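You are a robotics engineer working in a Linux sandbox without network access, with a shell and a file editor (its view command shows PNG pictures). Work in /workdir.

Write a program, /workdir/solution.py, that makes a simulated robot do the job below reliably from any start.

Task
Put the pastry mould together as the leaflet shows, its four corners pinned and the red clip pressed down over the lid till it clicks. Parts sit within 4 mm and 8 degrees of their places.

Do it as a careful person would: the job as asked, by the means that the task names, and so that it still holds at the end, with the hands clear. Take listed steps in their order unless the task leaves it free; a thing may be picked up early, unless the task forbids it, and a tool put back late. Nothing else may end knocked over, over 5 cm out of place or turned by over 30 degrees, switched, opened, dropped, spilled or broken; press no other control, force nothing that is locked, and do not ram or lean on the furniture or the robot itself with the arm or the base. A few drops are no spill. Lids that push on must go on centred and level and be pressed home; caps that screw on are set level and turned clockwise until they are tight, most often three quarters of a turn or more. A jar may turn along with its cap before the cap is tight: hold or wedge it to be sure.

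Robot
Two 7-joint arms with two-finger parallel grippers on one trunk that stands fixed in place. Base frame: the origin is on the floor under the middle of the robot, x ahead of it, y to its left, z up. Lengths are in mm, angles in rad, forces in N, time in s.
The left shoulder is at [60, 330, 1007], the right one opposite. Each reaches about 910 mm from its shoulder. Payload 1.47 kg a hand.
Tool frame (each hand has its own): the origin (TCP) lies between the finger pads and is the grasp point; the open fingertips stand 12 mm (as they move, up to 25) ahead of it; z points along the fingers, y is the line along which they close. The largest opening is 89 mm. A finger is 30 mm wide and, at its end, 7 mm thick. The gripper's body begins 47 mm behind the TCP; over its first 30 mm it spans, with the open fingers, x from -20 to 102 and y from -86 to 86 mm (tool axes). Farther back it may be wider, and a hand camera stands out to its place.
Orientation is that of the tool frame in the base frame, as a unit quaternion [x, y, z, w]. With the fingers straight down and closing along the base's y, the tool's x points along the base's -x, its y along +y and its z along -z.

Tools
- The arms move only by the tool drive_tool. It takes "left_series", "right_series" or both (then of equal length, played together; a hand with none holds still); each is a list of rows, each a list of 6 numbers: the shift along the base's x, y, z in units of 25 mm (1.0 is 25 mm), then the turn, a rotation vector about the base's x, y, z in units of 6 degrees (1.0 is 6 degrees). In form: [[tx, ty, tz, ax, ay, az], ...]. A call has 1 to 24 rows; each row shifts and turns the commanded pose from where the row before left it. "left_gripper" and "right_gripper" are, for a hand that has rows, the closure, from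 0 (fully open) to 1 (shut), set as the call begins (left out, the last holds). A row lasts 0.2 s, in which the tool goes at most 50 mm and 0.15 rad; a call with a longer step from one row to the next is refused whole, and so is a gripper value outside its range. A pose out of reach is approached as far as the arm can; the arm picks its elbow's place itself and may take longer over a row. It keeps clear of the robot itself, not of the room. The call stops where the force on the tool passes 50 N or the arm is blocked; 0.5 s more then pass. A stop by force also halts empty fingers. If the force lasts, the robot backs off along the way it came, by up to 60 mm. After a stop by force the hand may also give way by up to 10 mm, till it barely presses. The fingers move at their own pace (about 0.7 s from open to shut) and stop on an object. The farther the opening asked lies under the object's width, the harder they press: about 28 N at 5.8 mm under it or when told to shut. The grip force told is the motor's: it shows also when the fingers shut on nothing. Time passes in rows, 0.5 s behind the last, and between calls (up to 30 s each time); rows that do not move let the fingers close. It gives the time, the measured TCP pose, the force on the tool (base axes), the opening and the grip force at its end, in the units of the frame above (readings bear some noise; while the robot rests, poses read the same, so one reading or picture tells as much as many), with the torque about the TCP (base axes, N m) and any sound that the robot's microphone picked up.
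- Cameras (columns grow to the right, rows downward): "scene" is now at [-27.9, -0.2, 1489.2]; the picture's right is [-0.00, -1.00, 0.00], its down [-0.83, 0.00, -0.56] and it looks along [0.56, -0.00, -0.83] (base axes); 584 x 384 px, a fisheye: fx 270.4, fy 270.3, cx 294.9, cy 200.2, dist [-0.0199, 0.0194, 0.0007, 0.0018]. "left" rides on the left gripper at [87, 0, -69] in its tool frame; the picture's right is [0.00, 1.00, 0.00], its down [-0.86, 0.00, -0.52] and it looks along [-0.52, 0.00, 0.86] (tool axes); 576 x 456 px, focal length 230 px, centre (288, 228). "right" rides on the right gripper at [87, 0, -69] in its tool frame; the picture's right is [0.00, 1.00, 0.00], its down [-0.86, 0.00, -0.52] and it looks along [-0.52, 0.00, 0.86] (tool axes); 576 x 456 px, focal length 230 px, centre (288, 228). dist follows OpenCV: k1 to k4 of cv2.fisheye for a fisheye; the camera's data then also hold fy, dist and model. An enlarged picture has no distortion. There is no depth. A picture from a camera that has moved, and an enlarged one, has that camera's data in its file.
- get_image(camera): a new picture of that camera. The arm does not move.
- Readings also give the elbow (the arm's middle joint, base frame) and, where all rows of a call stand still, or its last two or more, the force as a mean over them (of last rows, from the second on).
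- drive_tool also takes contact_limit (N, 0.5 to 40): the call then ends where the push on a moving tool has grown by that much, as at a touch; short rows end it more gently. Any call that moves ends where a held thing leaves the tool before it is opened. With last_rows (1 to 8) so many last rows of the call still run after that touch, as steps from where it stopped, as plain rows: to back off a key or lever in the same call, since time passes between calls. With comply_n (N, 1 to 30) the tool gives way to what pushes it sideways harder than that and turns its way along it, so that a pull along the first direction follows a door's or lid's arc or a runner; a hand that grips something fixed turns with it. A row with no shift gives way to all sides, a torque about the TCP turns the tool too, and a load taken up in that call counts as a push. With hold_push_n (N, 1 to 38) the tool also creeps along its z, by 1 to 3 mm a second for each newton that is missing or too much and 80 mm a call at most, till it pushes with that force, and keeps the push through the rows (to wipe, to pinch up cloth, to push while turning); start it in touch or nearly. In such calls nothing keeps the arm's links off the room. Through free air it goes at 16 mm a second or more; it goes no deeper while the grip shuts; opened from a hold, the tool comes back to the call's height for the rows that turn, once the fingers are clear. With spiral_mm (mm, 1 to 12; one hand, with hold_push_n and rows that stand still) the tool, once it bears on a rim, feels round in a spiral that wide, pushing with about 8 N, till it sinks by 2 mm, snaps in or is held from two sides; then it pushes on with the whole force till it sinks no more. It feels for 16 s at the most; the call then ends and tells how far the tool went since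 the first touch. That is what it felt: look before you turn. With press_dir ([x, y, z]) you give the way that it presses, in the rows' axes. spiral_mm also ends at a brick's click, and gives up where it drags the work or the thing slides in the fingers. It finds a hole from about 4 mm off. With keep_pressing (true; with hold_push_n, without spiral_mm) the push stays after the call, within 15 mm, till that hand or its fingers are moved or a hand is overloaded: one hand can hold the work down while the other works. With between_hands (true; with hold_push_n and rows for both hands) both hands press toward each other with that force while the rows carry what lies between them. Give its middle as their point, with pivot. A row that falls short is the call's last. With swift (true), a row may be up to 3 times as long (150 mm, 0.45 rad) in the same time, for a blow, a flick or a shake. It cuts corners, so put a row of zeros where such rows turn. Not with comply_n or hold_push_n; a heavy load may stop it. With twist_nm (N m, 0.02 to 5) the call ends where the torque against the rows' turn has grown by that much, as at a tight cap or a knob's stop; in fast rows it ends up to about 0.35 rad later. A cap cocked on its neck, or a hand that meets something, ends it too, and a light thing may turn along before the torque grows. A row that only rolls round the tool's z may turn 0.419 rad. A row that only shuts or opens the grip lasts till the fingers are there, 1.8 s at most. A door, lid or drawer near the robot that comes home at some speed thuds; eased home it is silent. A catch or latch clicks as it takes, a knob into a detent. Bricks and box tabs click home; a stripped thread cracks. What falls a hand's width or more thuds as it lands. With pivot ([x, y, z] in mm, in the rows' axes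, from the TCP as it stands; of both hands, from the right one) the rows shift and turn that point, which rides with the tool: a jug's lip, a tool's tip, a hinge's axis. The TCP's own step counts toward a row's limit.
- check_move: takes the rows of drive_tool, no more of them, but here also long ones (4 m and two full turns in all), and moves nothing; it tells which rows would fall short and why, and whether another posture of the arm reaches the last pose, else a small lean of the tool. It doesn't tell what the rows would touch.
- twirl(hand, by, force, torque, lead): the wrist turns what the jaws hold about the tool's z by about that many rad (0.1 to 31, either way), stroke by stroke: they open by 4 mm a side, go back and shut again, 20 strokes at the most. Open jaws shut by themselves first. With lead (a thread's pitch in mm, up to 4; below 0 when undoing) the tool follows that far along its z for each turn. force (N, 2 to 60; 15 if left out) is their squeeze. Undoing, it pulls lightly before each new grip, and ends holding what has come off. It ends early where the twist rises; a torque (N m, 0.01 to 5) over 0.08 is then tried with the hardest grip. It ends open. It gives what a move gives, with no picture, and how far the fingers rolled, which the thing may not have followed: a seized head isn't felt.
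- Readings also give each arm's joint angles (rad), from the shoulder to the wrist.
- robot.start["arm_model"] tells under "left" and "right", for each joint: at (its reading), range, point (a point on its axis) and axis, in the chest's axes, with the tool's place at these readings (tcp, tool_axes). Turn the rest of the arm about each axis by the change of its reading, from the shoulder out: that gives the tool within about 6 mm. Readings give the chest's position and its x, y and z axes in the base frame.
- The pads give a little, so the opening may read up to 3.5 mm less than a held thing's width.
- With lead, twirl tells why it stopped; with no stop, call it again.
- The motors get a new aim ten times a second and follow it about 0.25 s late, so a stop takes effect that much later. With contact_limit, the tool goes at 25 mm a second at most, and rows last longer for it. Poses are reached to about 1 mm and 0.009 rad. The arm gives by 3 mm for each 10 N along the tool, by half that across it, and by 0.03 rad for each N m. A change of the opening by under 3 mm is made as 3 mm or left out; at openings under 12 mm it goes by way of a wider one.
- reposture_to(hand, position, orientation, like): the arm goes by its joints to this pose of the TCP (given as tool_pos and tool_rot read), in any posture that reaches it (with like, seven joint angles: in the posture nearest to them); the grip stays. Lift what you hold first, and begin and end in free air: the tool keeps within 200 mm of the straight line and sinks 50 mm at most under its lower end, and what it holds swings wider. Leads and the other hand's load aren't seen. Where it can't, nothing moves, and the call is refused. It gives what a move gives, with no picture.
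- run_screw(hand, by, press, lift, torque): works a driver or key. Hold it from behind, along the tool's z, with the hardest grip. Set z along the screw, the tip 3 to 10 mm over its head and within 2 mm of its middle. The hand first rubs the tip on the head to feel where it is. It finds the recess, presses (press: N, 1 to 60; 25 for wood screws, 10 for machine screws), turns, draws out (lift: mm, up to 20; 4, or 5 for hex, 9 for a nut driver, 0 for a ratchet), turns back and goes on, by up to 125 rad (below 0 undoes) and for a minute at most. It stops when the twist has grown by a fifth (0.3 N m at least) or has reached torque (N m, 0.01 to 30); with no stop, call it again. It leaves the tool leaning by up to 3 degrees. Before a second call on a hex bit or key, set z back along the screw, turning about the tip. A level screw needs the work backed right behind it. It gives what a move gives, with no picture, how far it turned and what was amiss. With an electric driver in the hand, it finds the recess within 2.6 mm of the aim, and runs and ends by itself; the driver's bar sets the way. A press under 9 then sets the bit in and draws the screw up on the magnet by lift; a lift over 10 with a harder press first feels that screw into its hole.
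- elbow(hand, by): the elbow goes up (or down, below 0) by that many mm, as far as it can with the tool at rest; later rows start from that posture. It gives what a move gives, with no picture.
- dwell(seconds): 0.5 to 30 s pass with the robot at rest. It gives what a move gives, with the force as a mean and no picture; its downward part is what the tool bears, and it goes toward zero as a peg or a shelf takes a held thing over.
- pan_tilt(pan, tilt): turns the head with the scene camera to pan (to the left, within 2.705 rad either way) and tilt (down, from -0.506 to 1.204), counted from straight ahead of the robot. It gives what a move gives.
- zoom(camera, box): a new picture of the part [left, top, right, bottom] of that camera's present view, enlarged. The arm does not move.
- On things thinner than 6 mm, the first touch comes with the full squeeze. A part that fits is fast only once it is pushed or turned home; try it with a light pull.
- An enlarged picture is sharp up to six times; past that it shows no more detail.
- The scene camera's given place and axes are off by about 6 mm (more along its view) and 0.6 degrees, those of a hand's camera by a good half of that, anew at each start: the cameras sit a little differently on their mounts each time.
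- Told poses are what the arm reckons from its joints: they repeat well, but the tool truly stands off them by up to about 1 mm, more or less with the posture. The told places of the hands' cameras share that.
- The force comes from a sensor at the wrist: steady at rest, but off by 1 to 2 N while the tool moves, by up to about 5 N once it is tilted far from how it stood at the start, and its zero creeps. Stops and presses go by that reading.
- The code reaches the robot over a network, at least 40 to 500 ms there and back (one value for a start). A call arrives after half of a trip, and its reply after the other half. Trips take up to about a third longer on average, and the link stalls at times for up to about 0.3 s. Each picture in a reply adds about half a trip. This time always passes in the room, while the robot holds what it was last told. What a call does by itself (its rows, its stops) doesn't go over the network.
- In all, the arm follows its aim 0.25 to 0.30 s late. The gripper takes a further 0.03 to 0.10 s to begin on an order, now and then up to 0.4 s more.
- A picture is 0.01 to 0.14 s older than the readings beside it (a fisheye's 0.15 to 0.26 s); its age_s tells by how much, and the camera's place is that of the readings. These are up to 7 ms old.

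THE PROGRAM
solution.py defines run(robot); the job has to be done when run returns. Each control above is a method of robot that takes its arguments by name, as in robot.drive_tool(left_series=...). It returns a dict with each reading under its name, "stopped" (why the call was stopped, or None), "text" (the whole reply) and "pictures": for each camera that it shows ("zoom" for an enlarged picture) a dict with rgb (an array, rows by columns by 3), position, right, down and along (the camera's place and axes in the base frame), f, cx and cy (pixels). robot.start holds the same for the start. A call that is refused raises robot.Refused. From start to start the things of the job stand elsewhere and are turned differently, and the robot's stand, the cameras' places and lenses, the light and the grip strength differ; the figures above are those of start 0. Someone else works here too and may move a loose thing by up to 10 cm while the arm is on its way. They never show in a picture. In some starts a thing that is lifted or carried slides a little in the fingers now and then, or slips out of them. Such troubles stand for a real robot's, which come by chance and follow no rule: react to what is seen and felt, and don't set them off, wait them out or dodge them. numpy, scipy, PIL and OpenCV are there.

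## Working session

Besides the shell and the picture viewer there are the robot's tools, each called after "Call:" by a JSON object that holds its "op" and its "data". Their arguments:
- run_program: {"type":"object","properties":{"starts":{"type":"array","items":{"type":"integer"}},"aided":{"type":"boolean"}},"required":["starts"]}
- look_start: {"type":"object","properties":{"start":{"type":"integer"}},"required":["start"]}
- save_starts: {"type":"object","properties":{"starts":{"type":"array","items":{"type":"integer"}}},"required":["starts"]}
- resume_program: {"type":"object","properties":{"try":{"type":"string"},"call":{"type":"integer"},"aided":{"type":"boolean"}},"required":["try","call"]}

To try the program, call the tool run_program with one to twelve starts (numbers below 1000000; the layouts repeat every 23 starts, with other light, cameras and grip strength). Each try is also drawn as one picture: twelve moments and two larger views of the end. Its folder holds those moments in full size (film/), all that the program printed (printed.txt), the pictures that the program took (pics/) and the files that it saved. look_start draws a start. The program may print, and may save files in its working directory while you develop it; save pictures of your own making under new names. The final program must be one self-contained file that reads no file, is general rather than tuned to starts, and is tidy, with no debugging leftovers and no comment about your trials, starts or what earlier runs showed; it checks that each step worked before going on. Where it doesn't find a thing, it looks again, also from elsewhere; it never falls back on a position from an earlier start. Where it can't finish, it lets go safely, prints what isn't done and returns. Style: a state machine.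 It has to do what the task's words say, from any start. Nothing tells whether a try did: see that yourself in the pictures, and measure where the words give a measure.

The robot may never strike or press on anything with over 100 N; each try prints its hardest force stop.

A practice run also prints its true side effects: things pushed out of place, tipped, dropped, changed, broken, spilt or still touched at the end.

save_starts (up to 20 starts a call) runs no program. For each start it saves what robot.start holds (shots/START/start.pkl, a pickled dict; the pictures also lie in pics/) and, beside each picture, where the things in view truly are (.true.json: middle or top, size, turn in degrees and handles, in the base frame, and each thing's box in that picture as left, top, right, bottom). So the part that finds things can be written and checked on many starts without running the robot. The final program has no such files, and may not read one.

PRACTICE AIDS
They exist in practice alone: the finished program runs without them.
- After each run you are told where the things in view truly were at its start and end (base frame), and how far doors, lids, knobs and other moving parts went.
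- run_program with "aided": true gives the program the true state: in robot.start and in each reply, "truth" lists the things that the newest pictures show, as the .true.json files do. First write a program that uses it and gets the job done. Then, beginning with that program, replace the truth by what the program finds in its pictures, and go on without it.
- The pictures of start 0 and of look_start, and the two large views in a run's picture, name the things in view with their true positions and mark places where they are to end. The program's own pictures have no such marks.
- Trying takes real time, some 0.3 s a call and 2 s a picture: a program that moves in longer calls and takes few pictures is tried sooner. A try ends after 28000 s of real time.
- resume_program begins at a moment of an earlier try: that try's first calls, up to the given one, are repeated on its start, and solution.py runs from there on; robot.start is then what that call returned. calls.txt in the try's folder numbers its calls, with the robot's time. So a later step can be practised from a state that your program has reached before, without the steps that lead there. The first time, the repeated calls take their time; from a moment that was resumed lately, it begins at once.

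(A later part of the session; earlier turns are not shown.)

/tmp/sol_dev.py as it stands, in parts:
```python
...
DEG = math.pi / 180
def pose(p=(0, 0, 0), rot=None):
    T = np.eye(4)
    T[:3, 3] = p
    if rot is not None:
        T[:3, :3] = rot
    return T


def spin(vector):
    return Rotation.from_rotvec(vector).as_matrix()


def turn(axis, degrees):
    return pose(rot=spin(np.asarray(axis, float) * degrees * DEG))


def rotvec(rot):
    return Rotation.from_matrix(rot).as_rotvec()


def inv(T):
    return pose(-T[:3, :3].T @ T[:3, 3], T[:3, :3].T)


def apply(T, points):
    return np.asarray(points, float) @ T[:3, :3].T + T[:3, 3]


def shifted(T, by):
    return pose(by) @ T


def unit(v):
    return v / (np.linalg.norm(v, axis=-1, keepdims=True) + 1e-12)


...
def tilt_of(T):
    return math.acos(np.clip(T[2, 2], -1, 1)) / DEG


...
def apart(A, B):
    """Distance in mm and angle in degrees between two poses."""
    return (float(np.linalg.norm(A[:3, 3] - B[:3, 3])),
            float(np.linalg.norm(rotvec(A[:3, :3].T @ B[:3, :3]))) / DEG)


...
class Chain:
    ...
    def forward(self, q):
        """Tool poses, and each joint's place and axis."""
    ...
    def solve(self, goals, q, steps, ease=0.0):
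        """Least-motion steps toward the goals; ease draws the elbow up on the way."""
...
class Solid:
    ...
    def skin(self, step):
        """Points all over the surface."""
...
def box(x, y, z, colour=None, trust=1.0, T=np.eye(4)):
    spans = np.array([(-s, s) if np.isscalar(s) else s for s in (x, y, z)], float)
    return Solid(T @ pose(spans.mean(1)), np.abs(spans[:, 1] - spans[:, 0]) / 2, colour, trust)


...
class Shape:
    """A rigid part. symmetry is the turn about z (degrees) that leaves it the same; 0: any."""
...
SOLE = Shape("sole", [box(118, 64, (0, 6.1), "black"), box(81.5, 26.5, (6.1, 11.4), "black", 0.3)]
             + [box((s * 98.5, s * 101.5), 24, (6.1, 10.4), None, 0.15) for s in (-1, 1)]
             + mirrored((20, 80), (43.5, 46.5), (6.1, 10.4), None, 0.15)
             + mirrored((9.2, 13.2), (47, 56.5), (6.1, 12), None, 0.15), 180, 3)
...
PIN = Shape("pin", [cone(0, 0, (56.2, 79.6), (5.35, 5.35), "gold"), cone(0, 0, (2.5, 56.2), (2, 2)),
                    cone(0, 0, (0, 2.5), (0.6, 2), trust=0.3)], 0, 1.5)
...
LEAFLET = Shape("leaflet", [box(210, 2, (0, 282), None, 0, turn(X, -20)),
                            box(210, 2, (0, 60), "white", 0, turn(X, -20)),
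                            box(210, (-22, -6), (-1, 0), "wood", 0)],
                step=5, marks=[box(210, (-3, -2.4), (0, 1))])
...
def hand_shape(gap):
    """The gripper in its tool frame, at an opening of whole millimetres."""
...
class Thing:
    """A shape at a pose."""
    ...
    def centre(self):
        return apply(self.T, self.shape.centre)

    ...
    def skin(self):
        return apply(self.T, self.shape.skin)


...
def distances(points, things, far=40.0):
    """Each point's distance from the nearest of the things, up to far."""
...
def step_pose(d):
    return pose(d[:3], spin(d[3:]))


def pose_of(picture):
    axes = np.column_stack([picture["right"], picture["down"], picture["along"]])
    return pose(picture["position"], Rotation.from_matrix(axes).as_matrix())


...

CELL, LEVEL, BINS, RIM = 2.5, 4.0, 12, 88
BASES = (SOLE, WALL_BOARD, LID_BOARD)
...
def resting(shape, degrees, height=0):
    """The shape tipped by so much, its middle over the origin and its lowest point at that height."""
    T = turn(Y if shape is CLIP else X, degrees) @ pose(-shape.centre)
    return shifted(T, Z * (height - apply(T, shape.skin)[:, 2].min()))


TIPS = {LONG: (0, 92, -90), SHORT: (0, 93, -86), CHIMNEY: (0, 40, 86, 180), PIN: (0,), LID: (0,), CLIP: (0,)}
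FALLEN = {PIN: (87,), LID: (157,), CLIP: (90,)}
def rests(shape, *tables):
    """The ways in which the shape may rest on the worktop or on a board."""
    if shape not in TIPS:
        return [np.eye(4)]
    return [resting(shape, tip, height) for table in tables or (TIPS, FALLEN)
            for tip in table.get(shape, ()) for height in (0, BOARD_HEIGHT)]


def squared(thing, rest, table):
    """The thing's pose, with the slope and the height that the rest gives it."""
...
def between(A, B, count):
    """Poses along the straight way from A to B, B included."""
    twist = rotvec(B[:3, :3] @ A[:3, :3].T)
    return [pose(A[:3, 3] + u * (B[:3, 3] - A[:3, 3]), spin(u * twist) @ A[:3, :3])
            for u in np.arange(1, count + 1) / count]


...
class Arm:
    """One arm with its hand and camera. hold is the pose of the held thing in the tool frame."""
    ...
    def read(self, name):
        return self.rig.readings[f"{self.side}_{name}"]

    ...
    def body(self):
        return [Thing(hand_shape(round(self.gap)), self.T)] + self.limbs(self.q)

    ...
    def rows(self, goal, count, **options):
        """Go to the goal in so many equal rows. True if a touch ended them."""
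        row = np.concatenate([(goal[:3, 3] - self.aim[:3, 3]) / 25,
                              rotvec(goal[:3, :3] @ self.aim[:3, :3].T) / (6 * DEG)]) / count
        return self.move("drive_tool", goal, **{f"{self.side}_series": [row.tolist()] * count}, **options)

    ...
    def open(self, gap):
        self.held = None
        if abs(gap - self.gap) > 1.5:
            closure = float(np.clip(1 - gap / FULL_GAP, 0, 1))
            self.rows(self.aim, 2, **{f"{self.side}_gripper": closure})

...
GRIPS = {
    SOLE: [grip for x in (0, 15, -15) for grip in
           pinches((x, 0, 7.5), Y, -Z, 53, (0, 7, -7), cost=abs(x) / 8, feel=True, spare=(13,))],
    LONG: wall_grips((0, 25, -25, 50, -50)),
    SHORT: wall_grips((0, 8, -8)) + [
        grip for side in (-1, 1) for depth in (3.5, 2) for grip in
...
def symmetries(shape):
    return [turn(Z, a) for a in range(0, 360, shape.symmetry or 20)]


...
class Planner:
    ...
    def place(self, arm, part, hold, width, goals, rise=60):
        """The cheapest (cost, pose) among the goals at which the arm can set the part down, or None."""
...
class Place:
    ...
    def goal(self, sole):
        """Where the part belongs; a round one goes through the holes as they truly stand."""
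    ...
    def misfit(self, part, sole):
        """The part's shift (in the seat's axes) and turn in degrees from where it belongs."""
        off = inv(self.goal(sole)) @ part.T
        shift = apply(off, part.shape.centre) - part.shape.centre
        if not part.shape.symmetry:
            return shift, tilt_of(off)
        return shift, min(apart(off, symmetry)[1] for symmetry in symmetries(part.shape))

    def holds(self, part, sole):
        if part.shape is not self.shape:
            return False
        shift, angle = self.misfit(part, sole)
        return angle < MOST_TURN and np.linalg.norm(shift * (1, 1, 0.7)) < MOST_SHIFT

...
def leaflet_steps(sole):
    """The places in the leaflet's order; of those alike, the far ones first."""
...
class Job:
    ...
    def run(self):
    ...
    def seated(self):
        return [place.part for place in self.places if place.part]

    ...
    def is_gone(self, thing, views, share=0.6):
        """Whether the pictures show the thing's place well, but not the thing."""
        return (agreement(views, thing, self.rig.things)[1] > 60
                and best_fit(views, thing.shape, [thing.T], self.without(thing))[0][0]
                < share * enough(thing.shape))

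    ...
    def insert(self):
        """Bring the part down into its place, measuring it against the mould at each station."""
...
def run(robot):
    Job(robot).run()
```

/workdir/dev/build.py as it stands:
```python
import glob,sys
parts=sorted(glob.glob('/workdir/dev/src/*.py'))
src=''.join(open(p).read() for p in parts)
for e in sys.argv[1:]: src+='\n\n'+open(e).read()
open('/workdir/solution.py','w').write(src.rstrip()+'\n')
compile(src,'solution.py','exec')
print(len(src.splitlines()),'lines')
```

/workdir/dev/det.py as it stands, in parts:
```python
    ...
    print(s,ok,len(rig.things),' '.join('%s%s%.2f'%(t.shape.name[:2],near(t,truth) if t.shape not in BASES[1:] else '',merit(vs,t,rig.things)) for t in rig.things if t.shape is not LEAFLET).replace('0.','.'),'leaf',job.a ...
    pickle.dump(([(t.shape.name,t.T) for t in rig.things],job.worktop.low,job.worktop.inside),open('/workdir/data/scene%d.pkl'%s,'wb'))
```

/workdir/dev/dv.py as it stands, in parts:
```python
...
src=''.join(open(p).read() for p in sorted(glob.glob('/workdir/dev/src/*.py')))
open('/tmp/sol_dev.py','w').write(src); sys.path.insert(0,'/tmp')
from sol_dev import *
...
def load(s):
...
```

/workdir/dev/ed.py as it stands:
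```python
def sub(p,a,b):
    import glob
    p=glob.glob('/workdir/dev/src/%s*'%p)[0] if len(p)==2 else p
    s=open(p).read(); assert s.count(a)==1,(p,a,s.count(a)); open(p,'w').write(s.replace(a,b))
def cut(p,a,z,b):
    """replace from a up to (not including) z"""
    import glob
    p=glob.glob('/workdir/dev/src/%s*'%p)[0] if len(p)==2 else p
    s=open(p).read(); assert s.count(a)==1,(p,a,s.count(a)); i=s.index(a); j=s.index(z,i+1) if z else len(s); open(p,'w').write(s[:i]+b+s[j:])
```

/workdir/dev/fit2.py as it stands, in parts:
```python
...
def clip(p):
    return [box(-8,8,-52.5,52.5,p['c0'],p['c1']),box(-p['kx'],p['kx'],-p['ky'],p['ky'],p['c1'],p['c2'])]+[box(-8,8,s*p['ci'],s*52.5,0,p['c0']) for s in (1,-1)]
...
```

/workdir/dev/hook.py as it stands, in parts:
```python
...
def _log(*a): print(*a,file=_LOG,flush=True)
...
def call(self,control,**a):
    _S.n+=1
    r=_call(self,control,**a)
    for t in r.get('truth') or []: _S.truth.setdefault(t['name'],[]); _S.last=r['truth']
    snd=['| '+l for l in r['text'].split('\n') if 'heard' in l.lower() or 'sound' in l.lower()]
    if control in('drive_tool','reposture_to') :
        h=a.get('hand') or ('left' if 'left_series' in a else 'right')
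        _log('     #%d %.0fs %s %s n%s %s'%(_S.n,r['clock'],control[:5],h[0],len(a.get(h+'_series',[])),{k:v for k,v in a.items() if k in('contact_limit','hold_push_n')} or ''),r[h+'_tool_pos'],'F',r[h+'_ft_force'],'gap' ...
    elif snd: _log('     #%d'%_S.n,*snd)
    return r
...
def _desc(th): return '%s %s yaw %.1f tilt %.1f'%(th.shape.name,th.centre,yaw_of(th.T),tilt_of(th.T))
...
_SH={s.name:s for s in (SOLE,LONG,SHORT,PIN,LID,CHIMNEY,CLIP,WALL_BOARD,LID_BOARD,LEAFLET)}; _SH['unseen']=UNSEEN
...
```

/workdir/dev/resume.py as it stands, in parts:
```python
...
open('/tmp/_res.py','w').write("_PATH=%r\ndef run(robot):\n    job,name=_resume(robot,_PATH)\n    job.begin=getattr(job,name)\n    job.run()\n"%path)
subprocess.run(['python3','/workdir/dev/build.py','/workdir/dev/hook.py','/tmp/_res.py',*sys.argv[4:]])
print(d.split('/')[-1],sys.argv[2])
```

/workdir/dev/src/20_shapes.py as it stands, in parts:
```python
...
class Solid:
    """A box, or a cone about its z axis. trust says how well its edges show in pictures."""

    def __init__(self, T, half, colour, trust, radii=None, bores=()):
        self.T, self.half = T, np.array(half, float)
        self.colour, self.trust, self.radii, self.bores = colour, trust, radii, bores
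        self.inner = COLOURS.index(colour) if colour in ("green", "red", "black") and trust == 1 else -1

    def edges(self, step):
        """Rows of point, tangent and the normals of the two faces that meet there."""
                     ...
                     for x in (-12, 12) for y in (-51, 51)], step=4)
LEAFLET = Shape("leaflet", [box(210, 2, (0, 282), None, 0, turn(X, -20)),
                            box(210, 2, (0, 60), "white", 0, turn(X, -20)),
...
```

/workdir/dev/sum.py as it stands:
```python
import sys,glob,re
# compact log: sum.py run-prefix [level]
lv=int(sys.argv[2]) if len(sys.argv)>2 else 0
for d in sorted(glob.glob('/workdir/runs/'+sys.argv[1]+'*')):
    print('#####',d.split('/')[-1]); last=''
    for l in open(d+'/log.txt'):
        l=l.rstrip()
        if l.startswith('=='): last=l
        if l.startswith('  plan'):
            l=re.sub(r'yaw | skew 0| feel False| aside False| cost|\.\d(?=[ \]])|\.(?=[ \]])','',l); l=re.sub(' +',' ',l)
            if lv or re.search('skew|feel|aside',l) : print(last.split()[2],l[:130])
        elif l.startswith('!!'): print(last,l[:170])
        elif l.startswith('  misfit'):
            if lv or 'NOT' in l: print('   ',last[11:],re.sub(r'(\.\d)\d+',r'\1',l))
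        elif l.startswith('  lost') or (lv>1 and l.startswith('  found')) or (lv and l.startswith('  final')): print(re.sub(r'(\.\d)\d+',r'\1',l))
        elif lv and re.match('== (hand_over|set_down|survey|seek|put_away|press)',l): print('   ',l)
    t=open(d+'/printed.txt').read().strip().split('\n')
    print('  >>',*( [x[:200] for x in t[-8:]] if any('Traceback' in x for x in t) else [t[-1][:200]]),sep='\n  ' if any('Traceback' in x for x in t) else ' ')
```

View /tmp/m.png

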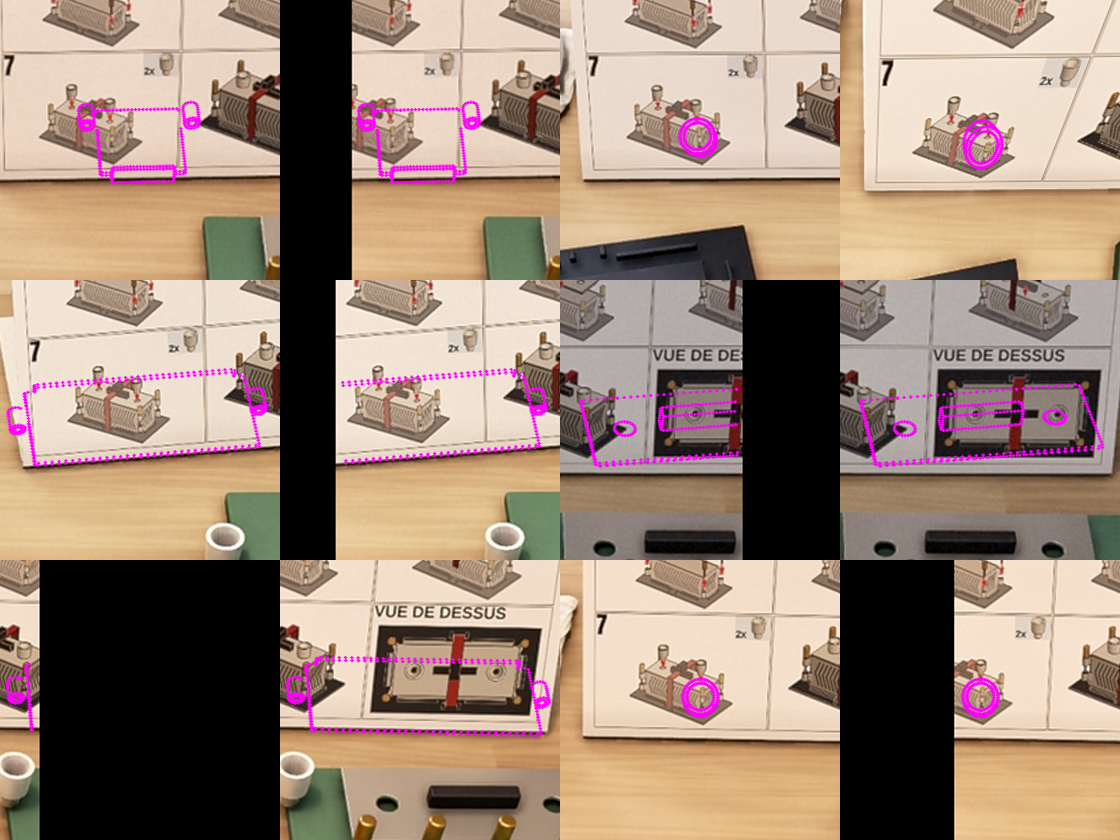

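```bash
cd /workdir && python3 - <<'E'
exec(open('/workdir/dev/ed.py').read())
cut('20','LEAFLET = Shape','HOLES =','''LEAFLET = Shape("leaflet", [box(210, (-2, 150), (-30, 282), None, 0, turn(X, -20)),
                            box(210, (-3, -2), (0, 60), "white", 0, turn(X, -20)),
                            box(210, (-22, -8), (-1, 0), "wood", 0)]
                + [box((s * 225, s * 245), (0, 70), (-1, 0), "wood", 0) for s in (-1, 1)],
                step=5, marks=[box(210, (-4, -3.4), (0, 1))])

''')
E
(OMP_NUM_THREADS=1 python3 dev/det.py 0 1 2 4 5 6 7 > /tmp/d1.txt 2>&1 &) ; OMP_NUM_THREADS=1 python3 dev/det.py 8 9 12 13 17 19 > /tmp/d2.txt 2>&1; sleep 25; cat /tmp/d1.txt /tmp/d2.txt | sed 's/pi\.[0-9]* //g'
```

```text
Traceback (most recent call last):
  File "/workdir/dev/det.py", line 19, in <module>
    ok=job.first_sight(vs); job.take_stock(vs,*WHOLE_TOP)
  File "/tmp/sol_dev.py", line 1789, in first_sight
    rig.things = [bases[0], lid_board, wall_board, find_leaflet(back)]
                                                   ~~~~~~~~~~~~^^^^^^
  File "/tmp/sol_dev.py", line 958, in find_leaflet
    return Thing(LEAFLET, relief.search(LEAFLET, np.eye(4), 1)[0][1])
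                          ~~~~~~~~~~~~~^^^^^^^^^^^^^^^^^^^^^^^
  File "/tmp/sol_dev.py", line 799, in search
    score += level[channel, i:i + nx, j:j + ny]
ValueError: operands could not be broadcast together with shapes (78,240) (0,240) (78,240) 
Traceback (most recent call last):
  File "/workdir/dev/det.py", line 2, in <module>
    exec(open('/workdir/dev/dv.py').read())
    ~~~~^^^^^^^^^^^^^^^^^^^^^^^^^^^^^^^^^^^
  File "<string>", line 5, in <module>
NameError: name 'np' is not defined
```

```bash
cd /workdir && python3 - <<'E'
exec(open('/workdir/dev/ed.py').read())
sub('40','2.5, 4.0, 12, 88','2.5, 4.0, 12, 104')
sub('dev/dv.py',"open('/tmp/sol_dev.py','w').write(src); sys.path.insert(0,'/tmp')","import os; open('/tmp/sol_dev%d.tmp'%os.getpid(),'w').write(src); os.replace('/tmp/sol_dev%d.tmp'%os.getpid(),'/tmp/sol_dev.py'); sys.path.insert(0,'/tmp'); sys.dont_write_bytecode=True")
E
(OMP_NUM_THREADS=1 python3 dev/det.py 0 1 2 4 5 6 7 > /tmp/d1.txt 2>&1 &) ; OMP_NUM_THREADS=1 python3 dev/det.py 8 9 12 13 17 19 > /tmp/d2.txt 2>&1; sleep 25; cat /tmp/d1.txt /tmp/d2.txt | sed 's/pi\.[0-9]* //g'
```

```text
0 True 16 so.57 li.52 wa.59 li.72 cl.51 lo.56 lo.56 sh.52 sh.53 ch.64 ch.58 leaf [ 857. -233.] -85 15s
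1 True 16 so.64 li.55 wa.72 li.75 cl.53 lo.53 lo.57 sh.62 sh.58 ch.66 ch.61 leaf [ 856. -161.] -88 15s
2 True 16 so.62 li.51 wa.68 li.72 cl.53 lo.66 lo.63 sh.64 sh.57 ch.67 ch.59 leaf [ 861. -205.] -85 14s
4 True 16 so.62 li.45 wa.74 li.69 cl.47 lo.68 lo.64 sh.64 sh.49 ch.63 ch.51 leaf [812. -12.] -91 15s
5 True 16 so.60 li.53 wa.64 li.62 cl.49 lo.66 lo.54 sh.59 sh.55 ch.54 ch.54 leaf [ 774. -136.] -91 19s
6 True 16 so.61 li.54 wa.60 li.74 cl.53 lo.67 lo.51 sh.63 sh.60 ch.64 ch.58 leaf [780. -96.] -93 18s
7 True 16 so.59 li.49 wa.75 li.72 cl.49 lo.67 lo.64 sh.56 sh.52 ch.59 ch.54 leaf [846. -34.] -91 16s
8 True 16 so.58 li.53 wa.68 li.70 cl.53 lo.65 lo.59 sh.64 sh.60 ch.58 ch.50 leaf [ 857. -213.] -84 17s
9 True 16 so.66 li.51 wa.79 li.68 cl.49 lo.62 lo.51 sh.66 sh.62 ch.67 ch.61 leaf [799. -45.] -90 17s
12 True 16 so.59 li.46 wa.69 li.62 cl.48 lo.64 lo.64 sh.66 sh.45 ch.57 ch.51 leaf [ 801. -158.] -91 14s
13 True 16 so.59 li.37 wa.65 li.59 cl.42 lo.62 lo.56 sh.44 sh.46 ch.66 ch.57 leaf [790. -82.] -95 17s
17 True 16 so.56 li.49 wa.72 li.67 cl.44 lo.57 lo.60 sh.58 sh.56 ch.60 ch.55 leaf [914. -18.] -93 17s
19 True 16 so.64 li.44 wa.74 li.68 cl.48 lo.64 lo.66 sh.62 sh.58 ch.71 ch.60 leaf [815. -54.] -94 18s
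```

```bash
cd /workdir && python3 dev/build.py dev/hook.py
```

```text
2234 lines
```

Call:
{"op": "run_program", "data": {"starts": [3,11]}}

```text
start 3: the program crashed; ended at 162 s after 96 calls; force stops 0; side effects: pm side1 is still touched; picture: runs/016_start3/film.png
truly, at the start (base frame, mm): mould sole middle [590.0, 95.0, 746.0], turned -90.0 degrees; long mould wall middle [526.0, 484.0, 787.0], turned -91.0 degrees; short mould wall middle [533.0, 335.0, 787.0], turned 174.0 degrees; long mould wall middle [638.0, 382.0, 787.0], turned -90.0 degrees; short mould wall middle [564.0, 421.0, 787.0], turned 86.0 degrees; corner pin middle [615.0, -97.0, 792.0], turned -90.0 degrees; corner pin middle [615.0, -142.0, 792.0], turned -90.0 degrees; corner pin middle [615.0, -187.0, 792.0], turned -90.0 degrees; corner pin middle [615.0, -232.0, 792.0], turned -90.0 degrees; mould lid middle [698.0, -195.0, 763.0], turned -90.0 degrees; pastry chimney middle [611.0, -57.0, 758.0], turned 105.0 degrees; pastry chimney middle [563.0, -162.0, 770.0], turned 136.0 degrees; lid clip middle [555.0, -280.0, 805.0], turned -90.0 degrees; mould wall board middle [619.0, 374.0, 746.0], turned -96.0 degrees
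truly, at the end (base frame, mm): mould sole middle [360.0, 41.0, 746.0], turned -90.0 degrees; long mould wall middle [526.0, 484.0, 787.0], turned -91.0 degrees; short mould wall middle [533.0, 335.0, 787.0], turned 174.0 degrees; long mould wall middle [398.0, 39.0, 838.0], turned -90.0 degrees; short mould wall middle [564.0, 421.0, 787.0], turned 86.0 degrees; corner pin middle [615.0, -97.0, 792.0], turned -90.0 degrees; corner pin middle [615.0, -142.0, 792.0], turned -90.0 degrees; corner pin middle [615.0, -187.0, 792.0], turned -90.0 degrees; corner pin middle [615.0, -232.0, 792.0], turned -90.0 degrees; mould lid middle [698.0, -195.0, 763.0], turned -90.0 degrees; pastry chimney middle [611.0, -57.0, 758.0], turned 105.0 degrees; pastry chimney middle [563.0, -162.0, 770.0], turned 136.0 degrees; lid clip middle [555.0, -280.0, 805.0], turned -90.0 degrees; mould lid board middle [610.0, -195.0, 762.0], turned -90.0 degrees; mould wall board middle [619.0, 374.0, 746.0], turned -96.0 degrees
Traceback (most recent call last):
  File "solution.py", line 2108, in run
    Job(robot).run()
    ~~~~~~~~~~~~~~^^
  File "solution.py", line 1602, in run
    state = state()
  File "solution.py", line 2144, in g
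    try: r=f(self,*a,**k)
           ~^^^^^^^^^^^^^
  File "solution.py", line 2014, in insert
    self.line_up(place.stations[0])
    ~~~~~~~~~~~~^^^^^^^^^^^^^^^^^^^
  File "solution.py", line 1999, in line_up
    amiss = self.gauge(arm, self.mould_views(), True)
  File "solution.py", line 2172, in gauge
    try: r=_gauge(self,arm,views,mould)
           ~~~~~~^^^^^^^^^^^^^^^^^^^^^^
  File "solution.py", line 1674, in gauge
    amiss = self.watch_mould(views, part, spread) if over_mould else []
            ~~~~~~~~~~~~~~~~^^^^^^^^^^^^^^^^^^^^^
  File "solution.py", line 2199, in watch_mould
    b={id(p):p.centre for p in self.seated}; r=_wm(self,views,*a)
                                               ~~~^^^^^^^^^^^^^^^
  File "solution.py", line 1661, in watch_mould
    return [sole] * self.is_gone(sole, views) + [
           ~~~~~~~^~~~~~~~~~~~~~~~~~~~~~~~~~~
TypeError: can't multiply sequence by non-int of type 'numpy.bool'

start 11: the program crashed; ended at 180 s after 96 calls; force stops 0; side effects: pm side0 is still touched; picture: runs/016_start11/film.png
truly, at the start (base frame, mm): mould sole middle [590.0, 145.0, 746.0], turned -90.0 degrees; long mould wall middle [738.0, 400.0, 787.0], turned 97.0 degrees; short mould wall middle [481.0, 403.0, 787.0], turned -12.0 degrees; long mould wall middle [637.0, 471.0, 787.0], turned -80.0 degrees; short mould wall middle [607.0, 317.0, 787.0], turned 39.0 degrees; corner pin middle [615.0, -47.0, 792.0], turned -90.0 degrees; corner pin middle [615.0, -92.0, 792.0], turned -90.0 degrees; corner pin middle [615.0, -137.0, 792.0], turned -90.0 degrees; corner pin middle [615.0, -182.0, 792.0], turned -90.0 degrees; mould lid middle [698.0, -145.0, 763.0], turned -90.0 degrees; pastry chimney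 middle [540.0, -50.0, 770.0], turned -90.0 degrees; pastry chimney middle [512.0, -134.0, 770.0], turned -146.0 degrees; lid clip middle [555.0, -230.0, 805.0], turned -90.0 degrees; mould lid board middle [610.0, -145.0, 762.0], turned -90.0 degrees; mould wall board middle [608.0, 424.0, 746.0], turned -92.0 degrees
truly, at the end (base frame, mm): mould sole middle [360.0, -39.0, 746.0], turned -90.0 degrees; long mould wall middle [396.0, -39.0, 836.0], turned -90.0 degrees; short mould wall middle [481.0, 403.0, 787.0], turned -12.0 degrees; long mould wall middle [637.0, 471.0, 787.0], turned -80.0 degrees; short mould wall middle [607.0, 317.0, 787.0], turned 39.0 degrees; corner pin middle [615.0, -47.0, 792.0], turned -90.0 degrees; corner pin middle [615.0, -92.0, 792.0], turned -90.0 degrees; corner pin middle [615.0, -137.0, 792.0], turned -90.0 degrees; corner pin middle [615.0, -182.0, 792.0], turned -90.0 degrees; mould lid middle [698.0, -145.0, 763.0], turned -90.0 degrees; pastry chimney middle [540.0, -50.0, 770.0], turned -90.0 degrees; pastry chimney middle [512.0, -134.0, 770.0], turned -146.0 degrees; lid clip middle [555.0, -230.0, 805.0], turned -90.0 degrees; mould lid board middle [610.0, -145.0, 762.0], turned -90.0 degrees
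Traceback (most recent call last):
  File "solution.py", line 2108, in run
    Job(robot).run()
    ~~~~~~~~~~~~~~^^
  File "solution.py", line 1602, in run
    state = state()
  File "solution.py", line 2144, in g
    try: r=f(self,*a,**k)
           ~^^^^^^^^^^^^^
  File "solution.py", line 2014, in insert
    self.line_up(place.stations[0])
    ~~~~~~~~~~~~^^^^^^^^^^^^^^^^^^^
  File "solution.py", line 1999, in line_up
    amiss = self.gauge(arm, self.mould_views(), True)
  File "solution.py", line 2172, in gauge
    try: r=_gauge(self,arm,views,mould)
           ~~~~~~^^^^^^^^^^^^^^^^^^^^^^
  File "solution.py", line 1674, in gauge
    amiss = self.watch_mould(views, part, spread) if over_mould else []
            ~~~~~~~~~~~~~~~~^^^^^^^^^^^^^^^^^^^^^
  File "solution.py", line 2199, in watch_mould
    b={id(p):p.centre for p in self.seated}; r=_wm(self,views,*a)
                                               ~~~^^^^^^^^^^^^^^^
  File "solution.py", line 1661, in watch_mould
    return [sole] * self.is_gone(sole, views) + [
           ~~~~~~~^~~~~~~~~~~~~~~~~~~~~~~~~~~
TypeError: can't multiply sequence by non-int of type 'numpy.bool'
```

```bash
cd /workdir && python3 - <<'E'
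exec(open('/workdir/dev/ed.py').read())
sub('70','''        return [sole] * self.is_gone(sole, views) + [
            place.part for place in places
            if not place.holds(place.part, sole) or self.is_gone(place.part, views, 0.85)]''','''        if self.is_gone(sole, views):
            return [sole]
        return [place.part for place in places
                if not place.holds(place.part, sole) or self.is_gone(place.part, views, 0.85)]''')
import pickle
s=pickle.load(open('shots/0/start.pkl','rb'))
print([k for k in s]); print({k:(v if k!='rgb' else v.shape) for k,v in s['pictures']['scene'].items()})
import glob,json
f=sorted(glob.glob('runs/016_start3/pics/*.json'))
for p in f[:8]+f[-2:]: 
    j=json.load(open(p)); print(p.split('/')[-1],{k:(v if k in('f','cx','cy','size','position','along') else '') for k,v in j.items() if k in('f','cx','cy','size','position','along')},__import__('cv2').imread(p[:-4]+'png').shape)
E
cat dev/build.py; grep -c . runs/016_start3/log.txt; sed -n 1,200p runs/016_start3/log.txt | grep -v '^     #' | cut -c1-150 | grep -v found
```

```text
['stopped', 'text', 'clock', 'left_tool_pos', 'left_tool_rot', 'left_ft_force', 'left_moment', 'left_finger_gap', 'left_gripper_force', 'left_joint angles', 'left_elbow', 'right_tool_pos', 'right_tool_rot', 'right_ft_force', 'right_moment', 'right_finger_gap', 'right_gripper_force', 'right_joint angles', 'right_elbow', 'chest position', 'chest axes', 'head pan, tilt', 'pictures', 'arm_model']
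{'position': array([-2.7900e+01, -2.0000e-01,  1.4892e+03]), 'right': array([-0.0037, -1.    ,  0.    ]), 'down': array([-0.8309,  0.003 , -0.5564]), 'along': array([ 0.5563, -0.002 , -0.8309]), 'f': 270.4, 'cx': 294.9, 'cy': 200.2, 'fy': 270.3, 'dist': array([-0.0199,  0.0194,  0.0007,  0.0018]), 'model': 'fisheye', 'age_s': 0.177, 'rgb': (384, 584, 3)}
000_left.json {'position': [333.4, 196.1, 1118.2], 'along': [0.5186, -0.0011, -0.855], 'f': 230.5, 'cx': 288.0, 'cy': 228.0} (456, 576, 3)
000_right.json {'position': [263.1, -605.7, 1163.3], 'along': [0.518, -0.0006, -0.8554], 'f': 230.5, 'cx': 288.0, 'cy': 228.0} (456, 576, 3)
000_scene.json {'position': [-22.1, 2.3, 1496.5], 'along': [0.6311, 0.0181, -0.7755], 'f': 270.4, 'cx': 294.9, 'cy': 200.2} (384, 584, 3)
005_scene.json {'position': [-22.7, -0.1, 1495.5], 'along': [0.6223, -0.0008, -0.7828], 'f': 270.4, 'cx': 294.9, 'cy': 200.2} (384, 584, 3)
006_zoom.json {'position': [-22.7, -0.1, 1495.5], 'along': [0.6223, -0.0008, -0.7828], 'f': 804.2, 'cx': 701.2, 'cy': 284.9} (584, 584, 3)
007_zoom.json {'position': [-22.7, -0.1, 1495.5], 'along': [0.6223, -0.0008, -0.7828], 'f': 887.9, 'cx': 377.5, 'cy': 285.0} (584, 584, 3)
008_zoom.json {'position': [-22.7, -0.1, 1495.5], 'along': [0.6223, -0.0008, -0.7828], 'f': 859.8, 'cx': 16.5, 'cy': 285.4} (584, 584, 3)
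010_zoom.json {'position': [491.6, 559.4, 1159.7], 'along': [-0.1054, 0.2936, -0.9502], 'f': 378.9, 'cx': 288.0, 'cy': 352.6} (456, 576, 3)
115_zoom.json {'position': [396.1, -44.9, 941.4], 'along': [0.0006, 0.5145, -0.8575], 'f': 279.0, 'cx': 292.9, 'cy': 231.3} (456, 576, 3)
116_zoom.json {'position': [-22.7, -0.2, 1495.5], 'along': [0.6223, -0.0008, -0.7828], 'f': 1454.1, 'cx': 374.3, 'cy': 24.9} (584, 584, 3)
import glob,sys
parts=sorted(glob.glob('/workdir/dev/src/*.py'))
src=''.join(open(p).read() for p in parts)
for e in sys.argv[1:]: src+='\n\n'+open(e).read()
open('/workdir/solution.py','w').write(src.rstrip()+'\n')
compile(src,'solution.py','exec')
print(len(src.splitlines()),'lines')
97
== survey #4 
  confirm sole [591.2  94.4 746. ] yaw 89.9 tilt 0.0 moved 0.0 0.0 0.59 True
  confirm lid board [ 610. -195.  762.] yaw -90.1 tilt 0.0 moved 0.3 0.0 0.37 0.25 True
  confirm wall board [620.9 374.1 745.5] yaw 84.4 tilt 0.0 moved 0.0 0.0 0.54 True
  stock 14s
  table 740.0 [-1.1  9.7  4.   2.7 -1.8  2.8] [-2.6  0.9  4.7 -2.8  0.2  2.4] [ 2.5  1.1  0.3 -1.3  1.6  3.3] sole [591.2  94.4 746. ] yaw 89.9 tilt 0
== choose #29 
== prepare #29 
  plan sole [591.2  94.4 746. ] yaw 89.9 tilt 0.0 left w 53 gap 66 skew 0 feel True lean 0 cost 0.0 aside False 0.1s
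== approach #29 sole
  confirm sole [591.1  94.3 746. ] yaw 90.0 tilt 0.0 moved 0.1 0.1 0.7 True
== grasp #38 sole
== carry #44 sole
== set_down #44 sole
== calibrate #51 sole
  table 739.7 [-1.5  8.3  1.7  2.4 -2.1  0.9] [-2.6  1.4  5.4 -1.9  0.8  0.8] [1.3 2.2 0.3 0.4 2.3 1.2] sole [360.2  40.8 745.7] yaw 90.3 tilt 0.0
== choose #82 sole
  plan long wall [639.6 381.6 787.1] yaw -90.0 tilt 0.0 left w 3 gap 25 skew 0 feel False lean 0 cost 0.0 aside False 0.1s
== approach #82 long wall
  confirm long wall [639.1 383.  786.7] yaw -89.8 tilt 0.0 moved 1.6 0.2 0.66 True
== grasp #86 long wall
== carry #91 long wall
== insert #91 long wall
```

```bash
mkdir -p /tmp/mock && cd /workdir && cat > dev/mock.py <<'E'
# offline stand-in: mock.py layout seed [slip rate] [move rate] [scatter] -> /tmp/mock/L_S/
import sys,os,glob,pickle,random,time,traceback
os.environ['OMP_NUM_THREADS']='1'
L,SEED=int(sys.argv[1]),int(sys.argv[2]); SLIP,MOVE,SCAT=(list(map(float,sys.argv[3:]))+[0,0,0])[:3]
D='/tmp/mock/%d_%d'%(L,SEED); os.makedirs(D,exist_ok=True); os.chdir(D)
src=''.join(open(p).read() for p in sorted(glob.glob('/workdir/dev/src/*.py')))+open('/workdir/dev/hook.py').read()
open('sol.py','w').write(src); exec(compile(src,'sol.py','exec')); cv2.setNumThreads(1)
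rnd=np.random.default_rng(SEED)
RGB=dict(wood=(215,165,110),green=(70,115,75),red=(190,35,30),gold=(200,150,30),black=(35,35,44),steel=(200,196,192),white=(240,236,232))
def render(T,f,cx,cy,size,things,near):
    W,H=size; v,u=np.indices((H,W),np.float32); d=np.dstack([(u-cx)/f,(v-cy)/f,np.ones_like(u)])@T[:3,:3].T.astype('f4'); o=T[:3,3]
    z=np.where(d[...,2]<-.01,(740-o[2])/np.minimum(d[...,2],-.01),1e5); p=o+z[...,None]*d
    on=(p[...,0]>near)&(p[...,0]<1060)&(p[...,1]>-540)&(p[...,1]<850)
    im=np.where(on[...,None],np.float32(RGB['wood']),np.float32((60,30,25))); z=np.where(on,z,1e5)
    for th in things:
        sh=th.shape; sol=list(sh.solids)+[m for m in getattr(sh,'drawn',[]) if m not in sh.solids and m.radii]
        base=next((s.colour for s in sh.solids if s.colour),'black') if sh is not PIN else 'steel'
        if sh is LEAFLET: sol=[box(210,1,(0,282),'white',0,turn(X,-20))]
        for s in sol:
            M=th.T@s.T; h=s.half.copy()
            if s.radii: h[:2]=max(s.radii)
            q=apply(inv(T)@M,h*np.array(list(itertools.product((-1,1),repeat=3))))
            if q[:,2].min()<3: continue
            px=q[:,:2]/q[:,2:]*f+(cx,cy); a=np.maximum(px.min(0),0).astype(int); b=np.minimum(px.max(0)+2,size).astype(int)
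            if (b<=a).any(): continue
            sl=np.s_[a[1]:b[1],a[0]:b[0]]; e=apply(inv(M),o).astype('f4'); w=d[sl]@M[:3,:3].astype('f4')+1e-9
            t1,t2=(-h-e)/w,(h-e)/w; lo=np.minimum(t1,t2); t,t9=lo.max(2),np.maximum(t1,t2).min(2); n=np.eye(3)[lo.argmax(2)]; dark=1
            if s.radii:
                k=(s.radii[1]-s.radii[0])/(2*h[2]); r0=np.mean(s.radii)+k*e[2]
                A=w[...,0]**2+w[...,1]**2-(k*w[...,2])**2; B=w[...,0]*e[0]+w[...,1]*e[1]-r0*k*w[...,2]; Q=B*B-A*(e[0]**2+e[1]**2-r0**2)
                ts=(-B-np.sqrt(np.maximum(Q,0)))/A; ps=e+ts[...,None]*w; pc=e+lo[...,2:]*w; rc=np.hypot(pc[...,0],pc[...,1])
                cap=rc<np.mean(s.radii)+k*pc[...,2]; side=(Q>0)&(np.abs(ps[...,2])<h[2])
                t=np.where(cap,lo[...,2],ts); t9=np.where(cap|side,1e9,-1); n=np.where(cap[...,None],Z,unit(ps*(1,1,0)))
                for end,r in s.bores: dark=np.where(cap&(rc<r)&(pc[...,2]*end>0),.55,dark)
                if s not in sh.solids: dark=.25
            hit=(t<t9)&(t>0)&(t<z[sl]); z[sl][hit]=t[hit]
            shade=(.5+.55*np.abs(n@(M[:3,:3].T@unit(np.array([.2,.45,.85])))))*dark*(1 if s.colour else .9)
            im[sl][hit]=(shade[...,None]*RGB[s.colour or base])[hit]
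    return np.clip(cv2.GaussianBlur(im,(0,0),.8)+rnd.normal(0,1.5,(H,W,1)),0,255).astype('u1')
class Mock:
    class Refused(Exception): pass
    def __init__(s):
        s.start=pickle.load(open('/workdir/shots/%d/start.pkl'%L,'rb')); s.r=dict(s.start); s.clock=0; s.n=0
        s.things=[Thing(_SH[n],T) for n,T in pickle.load(open('/workdir/data/scene%d.pkl'%L,'rb'))[0]]
        s.sole=s.things[0]; s.near=s.things[1].centre[0]-340; s.seated={}
        class R: robot=s; readings=s.r
        s.arms={h:Arm(R,h,k) for h,k in(('left',1),('right',-1))}; s.held={}
        s.err={c:step_pose(rnd.normal(0,1,6)*np.repeat([m,a*DEG],3)) for c,m,a in(('left',2,.2),('right',2,.2),('scene',3.5,.35))}
        for th in s.things[3:]:
            if th.shape in TIPS and rnd.random()<SCAT: s.drop(th,100)
    def others(s,th): return [t for t in s.things if t is not th]
    def drop(s,th,far,keep=False):
        s.seated.pop(th,None); c=th.centre
        for k in range(3000):
            tips=TIPS[th.shape]+FALLEN.get(th.shape,()); tip=87 if th.shape is PIN else rnd.choice([t for t in tips if t!=40])
            rest=resting(th.shape,tip)
            if keep: rest=pose(rot=th.T[:3,:3])@pose(-th.shape.centre); rest=shifted(rest,-Z*apply(rest,th.shape.skin)[:,2].min())
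            T=pose((*(c[:2]+rnd.normal(0,far*(1+k/300)/2,2)),740))@turn(Z,rnd.normal(0,20) if keep else rnd.uniform(0,360))@rest
            for up in(0,12):
                P=apply(shifted(T,up*Z),th.shape.skin); boards=[b for b in s.things if b.shape in BASES[1:]]
                if P[:,0].min()>s.near+10 and P[:,0].max()<790 and -470<P[:,1].min() and P[:,1].max()<620 and distances(P+.5*Z,s.others(th)).min()>0.4 and distances(P+Z,[t for t in s.others(th) if t not in boards]).min()>4 and(not up or (distances(P*(1,1,0)+745*Z,boards)<0).mean()>.8):
                    th.T=shifted(T,up*Z); _log('  ** now',_desc(th)); return
    def seat(s,th,lateral,height):
        for p in leaflet_steps(s.sole):
            if p.shape is th.shape:
                sh,a=p.misfit(th,s.sole)
                if np.hypot(*sh[:2])<lateral and a<8 and -6<sh[2]<height: return p,sh
        return None,None
    def free(s,th):
        p,sh=s.seat(th,3,4)
        if p: th.T=min((p.goal(s.sole)@y for y in symmetries(th.shape)),key=lambda T:apart(T,th.T)[1]); s.seated[th]=p; return
        T=min((squared(th,r,740) for r in rests(th.shape)),key=lambda T:apart(T,th.T)[0]/5+apart(T,th.T)[1]/10)
        if apart(T,th.T)[0]<8 and apart(T,th.T)[1]<15 and not(th.shape is PIN and tilt_of(T)<10): th.T=T
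        elif th.shape is PIN and tilt_of(th.T)<8 and distances(th.skin[-5:],[s.things[1]]).min()<0: pass
        else:
            if th.skin[:,2].min()>765: _log('  ** DROPPED',_desc(th))
            s.drop(th,15)
    def put(s,h,T):
        s.r[h+'_tool_pos']=T[:3,3].copy(); s.r[h+'_tool_rot']=Rotation.from_matrix(T[:3,:3]).as_quat()
        if h in s.held: s.held[h][0].T=T@s.held[h][1]
    def depth(s,h):
        a=s.arms[h]; th=s.held.get(h,[None])[0]; o=[t for t in s.things if t is not th]
        def deep(P,o): return -min(distances(P,o,3).min(),P[:,2].min()-740)
        d=deep(apply(a.T,hand_shape(round(a.gap)).skin),o+s.arms['left' if h=='right' else 'right'].body())
        if th:
            p,sh=s.seat(th,2.3,100)
            d=max(d,-sh[2] if p else deep(th.skin,o))
        return d
    def reply(s,stopped=None,text='',**k):
        s.n+=1; s.clock+=1.5
        if rnd.random()<MOVE:
            th=rnd.choice([t for t in s.things if t.shape in TIPS])
            if th not in s.seated and th.shape is not PIN and all(np.linalg.norm(a.T[:3,3]-th.centre)>150 for a in s.arms.values()): _log('  ** moved',_desc(th)); s.drop(th,90,True)
        return dict(s.r,stopped=stopped,text=text,clock=s.clock,pictures=k)
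    def mishap(s,h):
        if h in s.held and len({id(v[0]) for v in s.held.values()})==len(s.held) and s.held[h][0].shape is not SOLE and rnd.random()<SLIP:
            th,H=s.held[h]
            if rnd.random()<.5: s.held[h]=th,pose((rnd.normal(0,2),0,abs(rnd.normal(0,2))))@turn(Y,rnd.normal(0,4))@H; s.put(h,s.arms[h].T); _log('  ** slid')
            else: del s.held[h]; _log('  ** slipped',_desc(th)); s.drop(th,50); s.r[h+'_finger_gap']=0; return 'the held thing left the tool'
    def grip(s,h,gap):
        a=s.arms[h]
        if h in s.held and gap>a.gap+1:
            th=s.held.pop(h)[0]
            if all(v[0] is not th for v in s.held.values()): s.free(th)
        elif h in s.held: return
        elif gap<1:
            c=[(inv(th.T@y@g.pick)@a.T,th,y,g) for th in s.things if th.shape in GRIPS and np.linalg.norm(th.centre-a.T[:3,3])<130 for g in GRIPS[th.shape] for y in symmetries(th.shape)]
            c=[(apart(e[0],np.eye(4))[0]/6+apart(e[0],np.eye(4))[1]/(12 if not e[1].shape.symmetry else 5),*e) for e in c if np.linalg.norm(e[0][:3,3])<12]
            if c and min(e[0] for e in c)<2.2:
                _,res,th,y,g=min(c,key=lambda e:e[0]); res=pose(res[:3,3]*(1,0,1),spin(rotvec(res[:3,:3])*(0,1,0)))
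                s.held[h]=th,inv(y@g.T@res); gap=g.width-.3; s.seated.pop(th,None); s.put(h,a.T)
        s.r[h+'_finger_gap']=gap
    def drive_tool(s,contact_limit=None,hold_push_n=None,press_dir=None,**k):
        h='left' if 'left_series' in k else 'right'; a=s.arms[h]; rows=np.array(k[h+'_series']); stop=None
        if len(rows)>24 or np.linalg.norm(rows[:,:3],axis=1).max()>2 or np.linalg.norm(rows[:,3:],axis=1).max()*6*DEG>.15: raise s.Refused('step')
        if h+'_gripper' in k: s.grip(h,88.8*(1-k[h+'_gripper']))
        if hold_push_n: return s.reply(text='heard: click' if hold_push_n>20 else '')
        d0=max(0,s.depth(h)); worst=0
        for row in rows:
            A=a.T; B=pose(A[:3,3]+25*row[:3],spin(row[3:]*6*DEG)@A[:3,:3])
            for T in between(A,B,max(1,math.ceil(apart(A,B)[0]/(.8 if contact_limit else 8)))):
                s.put(h,T); d=s.depth(h); worst=max(worst,d-d0)
                if contact_limit and d>d0+.3: stop='the force on the tool changed by as much as was asked'; break
            if stop: break
        if worst>1.5: _log('  ** COLLISION %.1f'%worst)
        q,miss=a.chain.solve(a.T[None],a.q[None],12); s.r[h+'_joint angles']=q[0]
        if miss[0]>3 or abs(q[0,6])>a.chain.high[6]: _log('  ** OUT OF REACH',miss,q)
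        return s.reply(stop or(s.mishap(h) if np.abs(rows).sum()>1 else None))
    def reposture_to(s,hand,position,orientation,like):
        a=s.arms[hand]; worst=-9
        for T in a.chain.forward(np.linspace(a.q,like,30))[0]: s.put(hand,T); worst=max(worst,s.depth(hand))
        if worst>0: _log('  ** COLLISION swing %.1f'%worst)
        s.put(hand,pose(position,Rotation.from_quat(orientation).as_matrix())); s.r[hand+'_joint angles']=np.array(like)
        return s.reply(s.mishap(hand))
    def pan_tilt(s,**k): return s.reply()
    def dwell(s,**k): return s.reply()
    def get_image(s,camera): return s.reply(scene=s.start['pictures']['scene'])
    def zoom(s,camera,box):
        lens=s.start['pictures'][camera]; P=(np.reshape(box,(2,2))-(lens['cx'],lens['cy']))/lens['f']
        if camera=='scene':
            T=pose_of(lens); c=P.mean(0); r=np.linalg.norm(c)+1e-9; c=c*math.tan(r)/r; half=(P[1]-P[0])/2/math.cos(r)**1.5; P=np.array([c-half,c+half]); size=(584,584)
        else: T=s.arms[camera].T@s.arms[camera].camera; size=(576,456)
        f=size[0]/(P[1,0]-P[0,0]); cx,cy=-f*P[0]
        rgb=render(T@s.err[camera],f,cx,cy,size,s.things+[Thing(hand_shape(round(a.gap)),a.T) for a in s.arms.values()],s.near)
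        if os.environ.get('PICS'): cv2.imwrite('%d.png'%(s.n+1),rgb[...,::-1])
        return s.reply(zoom=dict(rgb=rgb,position=T[:3,3],right=T[:3,0],down=T[:3,1],along=T[:3,2],f=f,cx=cx,cy=cy))
m=Mock(); t0=time.time(); sys.stdout=open('printed.txt','w')
try: run(m)
except Exception: traceback.print_exc(file=sys.stdout)
print('MOCK seated %d/12 calls %d %.0fs'%(len(m.seated),m.n,time.time()-t0)); sys.stdout.flush()
E
sed -i "s#for d in sorted(glob.glob('/workdir/runs/'+sys.argv\[1\]+'\*')):#for d in sorted(glob.glob('/tmp/mock/'+sys.argv[1][1:] if sys.argv[1][0]=='m' else '/workdir/runs/'+sys.argv[1]+'*')):#; s#        elif l.startswith('!!'): print(last,l\[:170\])#        elif l.startswith(('!!','  **')): print(last,l[:170])#" dev/sum.py
sed -i "s#else \[t\[-1\]\[:200\]\])#else [x[:200] for x in t[-2 if t[-1].startswith('MOCK') else -1:]])#" dev/sum.py
(PICS=1 timeout 560 python3 dev/mock.py 19 0 &) ; timeout 560 python3 dev/mock.py 4 0; python3 dev/sum.py 'm*' 1
```

```text
##### 19_0
    == survey #4
#29  plan long wall [638 294 787] -55 tilt 0 left w 3 gap 25 lean 0 0 aside True 0.5s
    == set_down #38 long wall
    == seek #48 long wall
#57  plan sole [639 125 746 ] 92 tilt 0 left w 53 gap 66 feel True lean 0 0 0.1s
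    == set_down #73 sole
#111  plan long wall [400 -19 774] 89 tilt 0 left w 3 gap 25 lean 0 0 0.3s
  >> 
##### 4_0
    == survey #4
#29  plan long wall [680 290 787] 71 tilt 3 left w 3 gap 25 lean 3 0 aside True 0.4s
    == set_down #38 long wall
    == seek #48 long wall
#58  plan sole [592 145 746 ] 90 tilt 0 left w 53 gap 66 feel True lean 0 0 0.2s
    == set_down #73 sole
#109  plan long wall [409 20 774] 90 tilt 0 left w 3 gap 25 lean 0 0 0.3s
    #129 long wall   misfit [-0. -0.  0.] 0.0 NOT OK m 0.7
  >>
    File "sol.py", line 540, in sample
      return cv2.remap(image, pixels.astype(np.float32), None, cv2.INTER_LINEAR,
             ~~~~~~~~~^^^^^^^^^^^^^^^^^^^^^^^^^^^^^^^^^^^^^^^^^^^^^^^^^^^^^^^^^^
                       borderMode=cv2.BORDER_REPLICATE)
                       ^^^^^^^^^^^^^^^^^^^^^^^^^^^^^^^^
  cv2.error: OpenCV(4.12.0) /io/opencv/modules/imgproc/src/imgwarp.cpp:1713: error: (-215:Assertion failed) dst.cols < SHRT_MAX && dst.rows < SHRT_MAX && src.cols < SHRT_MAX && src.rows < SHRT_MAX in fu
  
  MOCK seated 1/12 calls 133 44s
```

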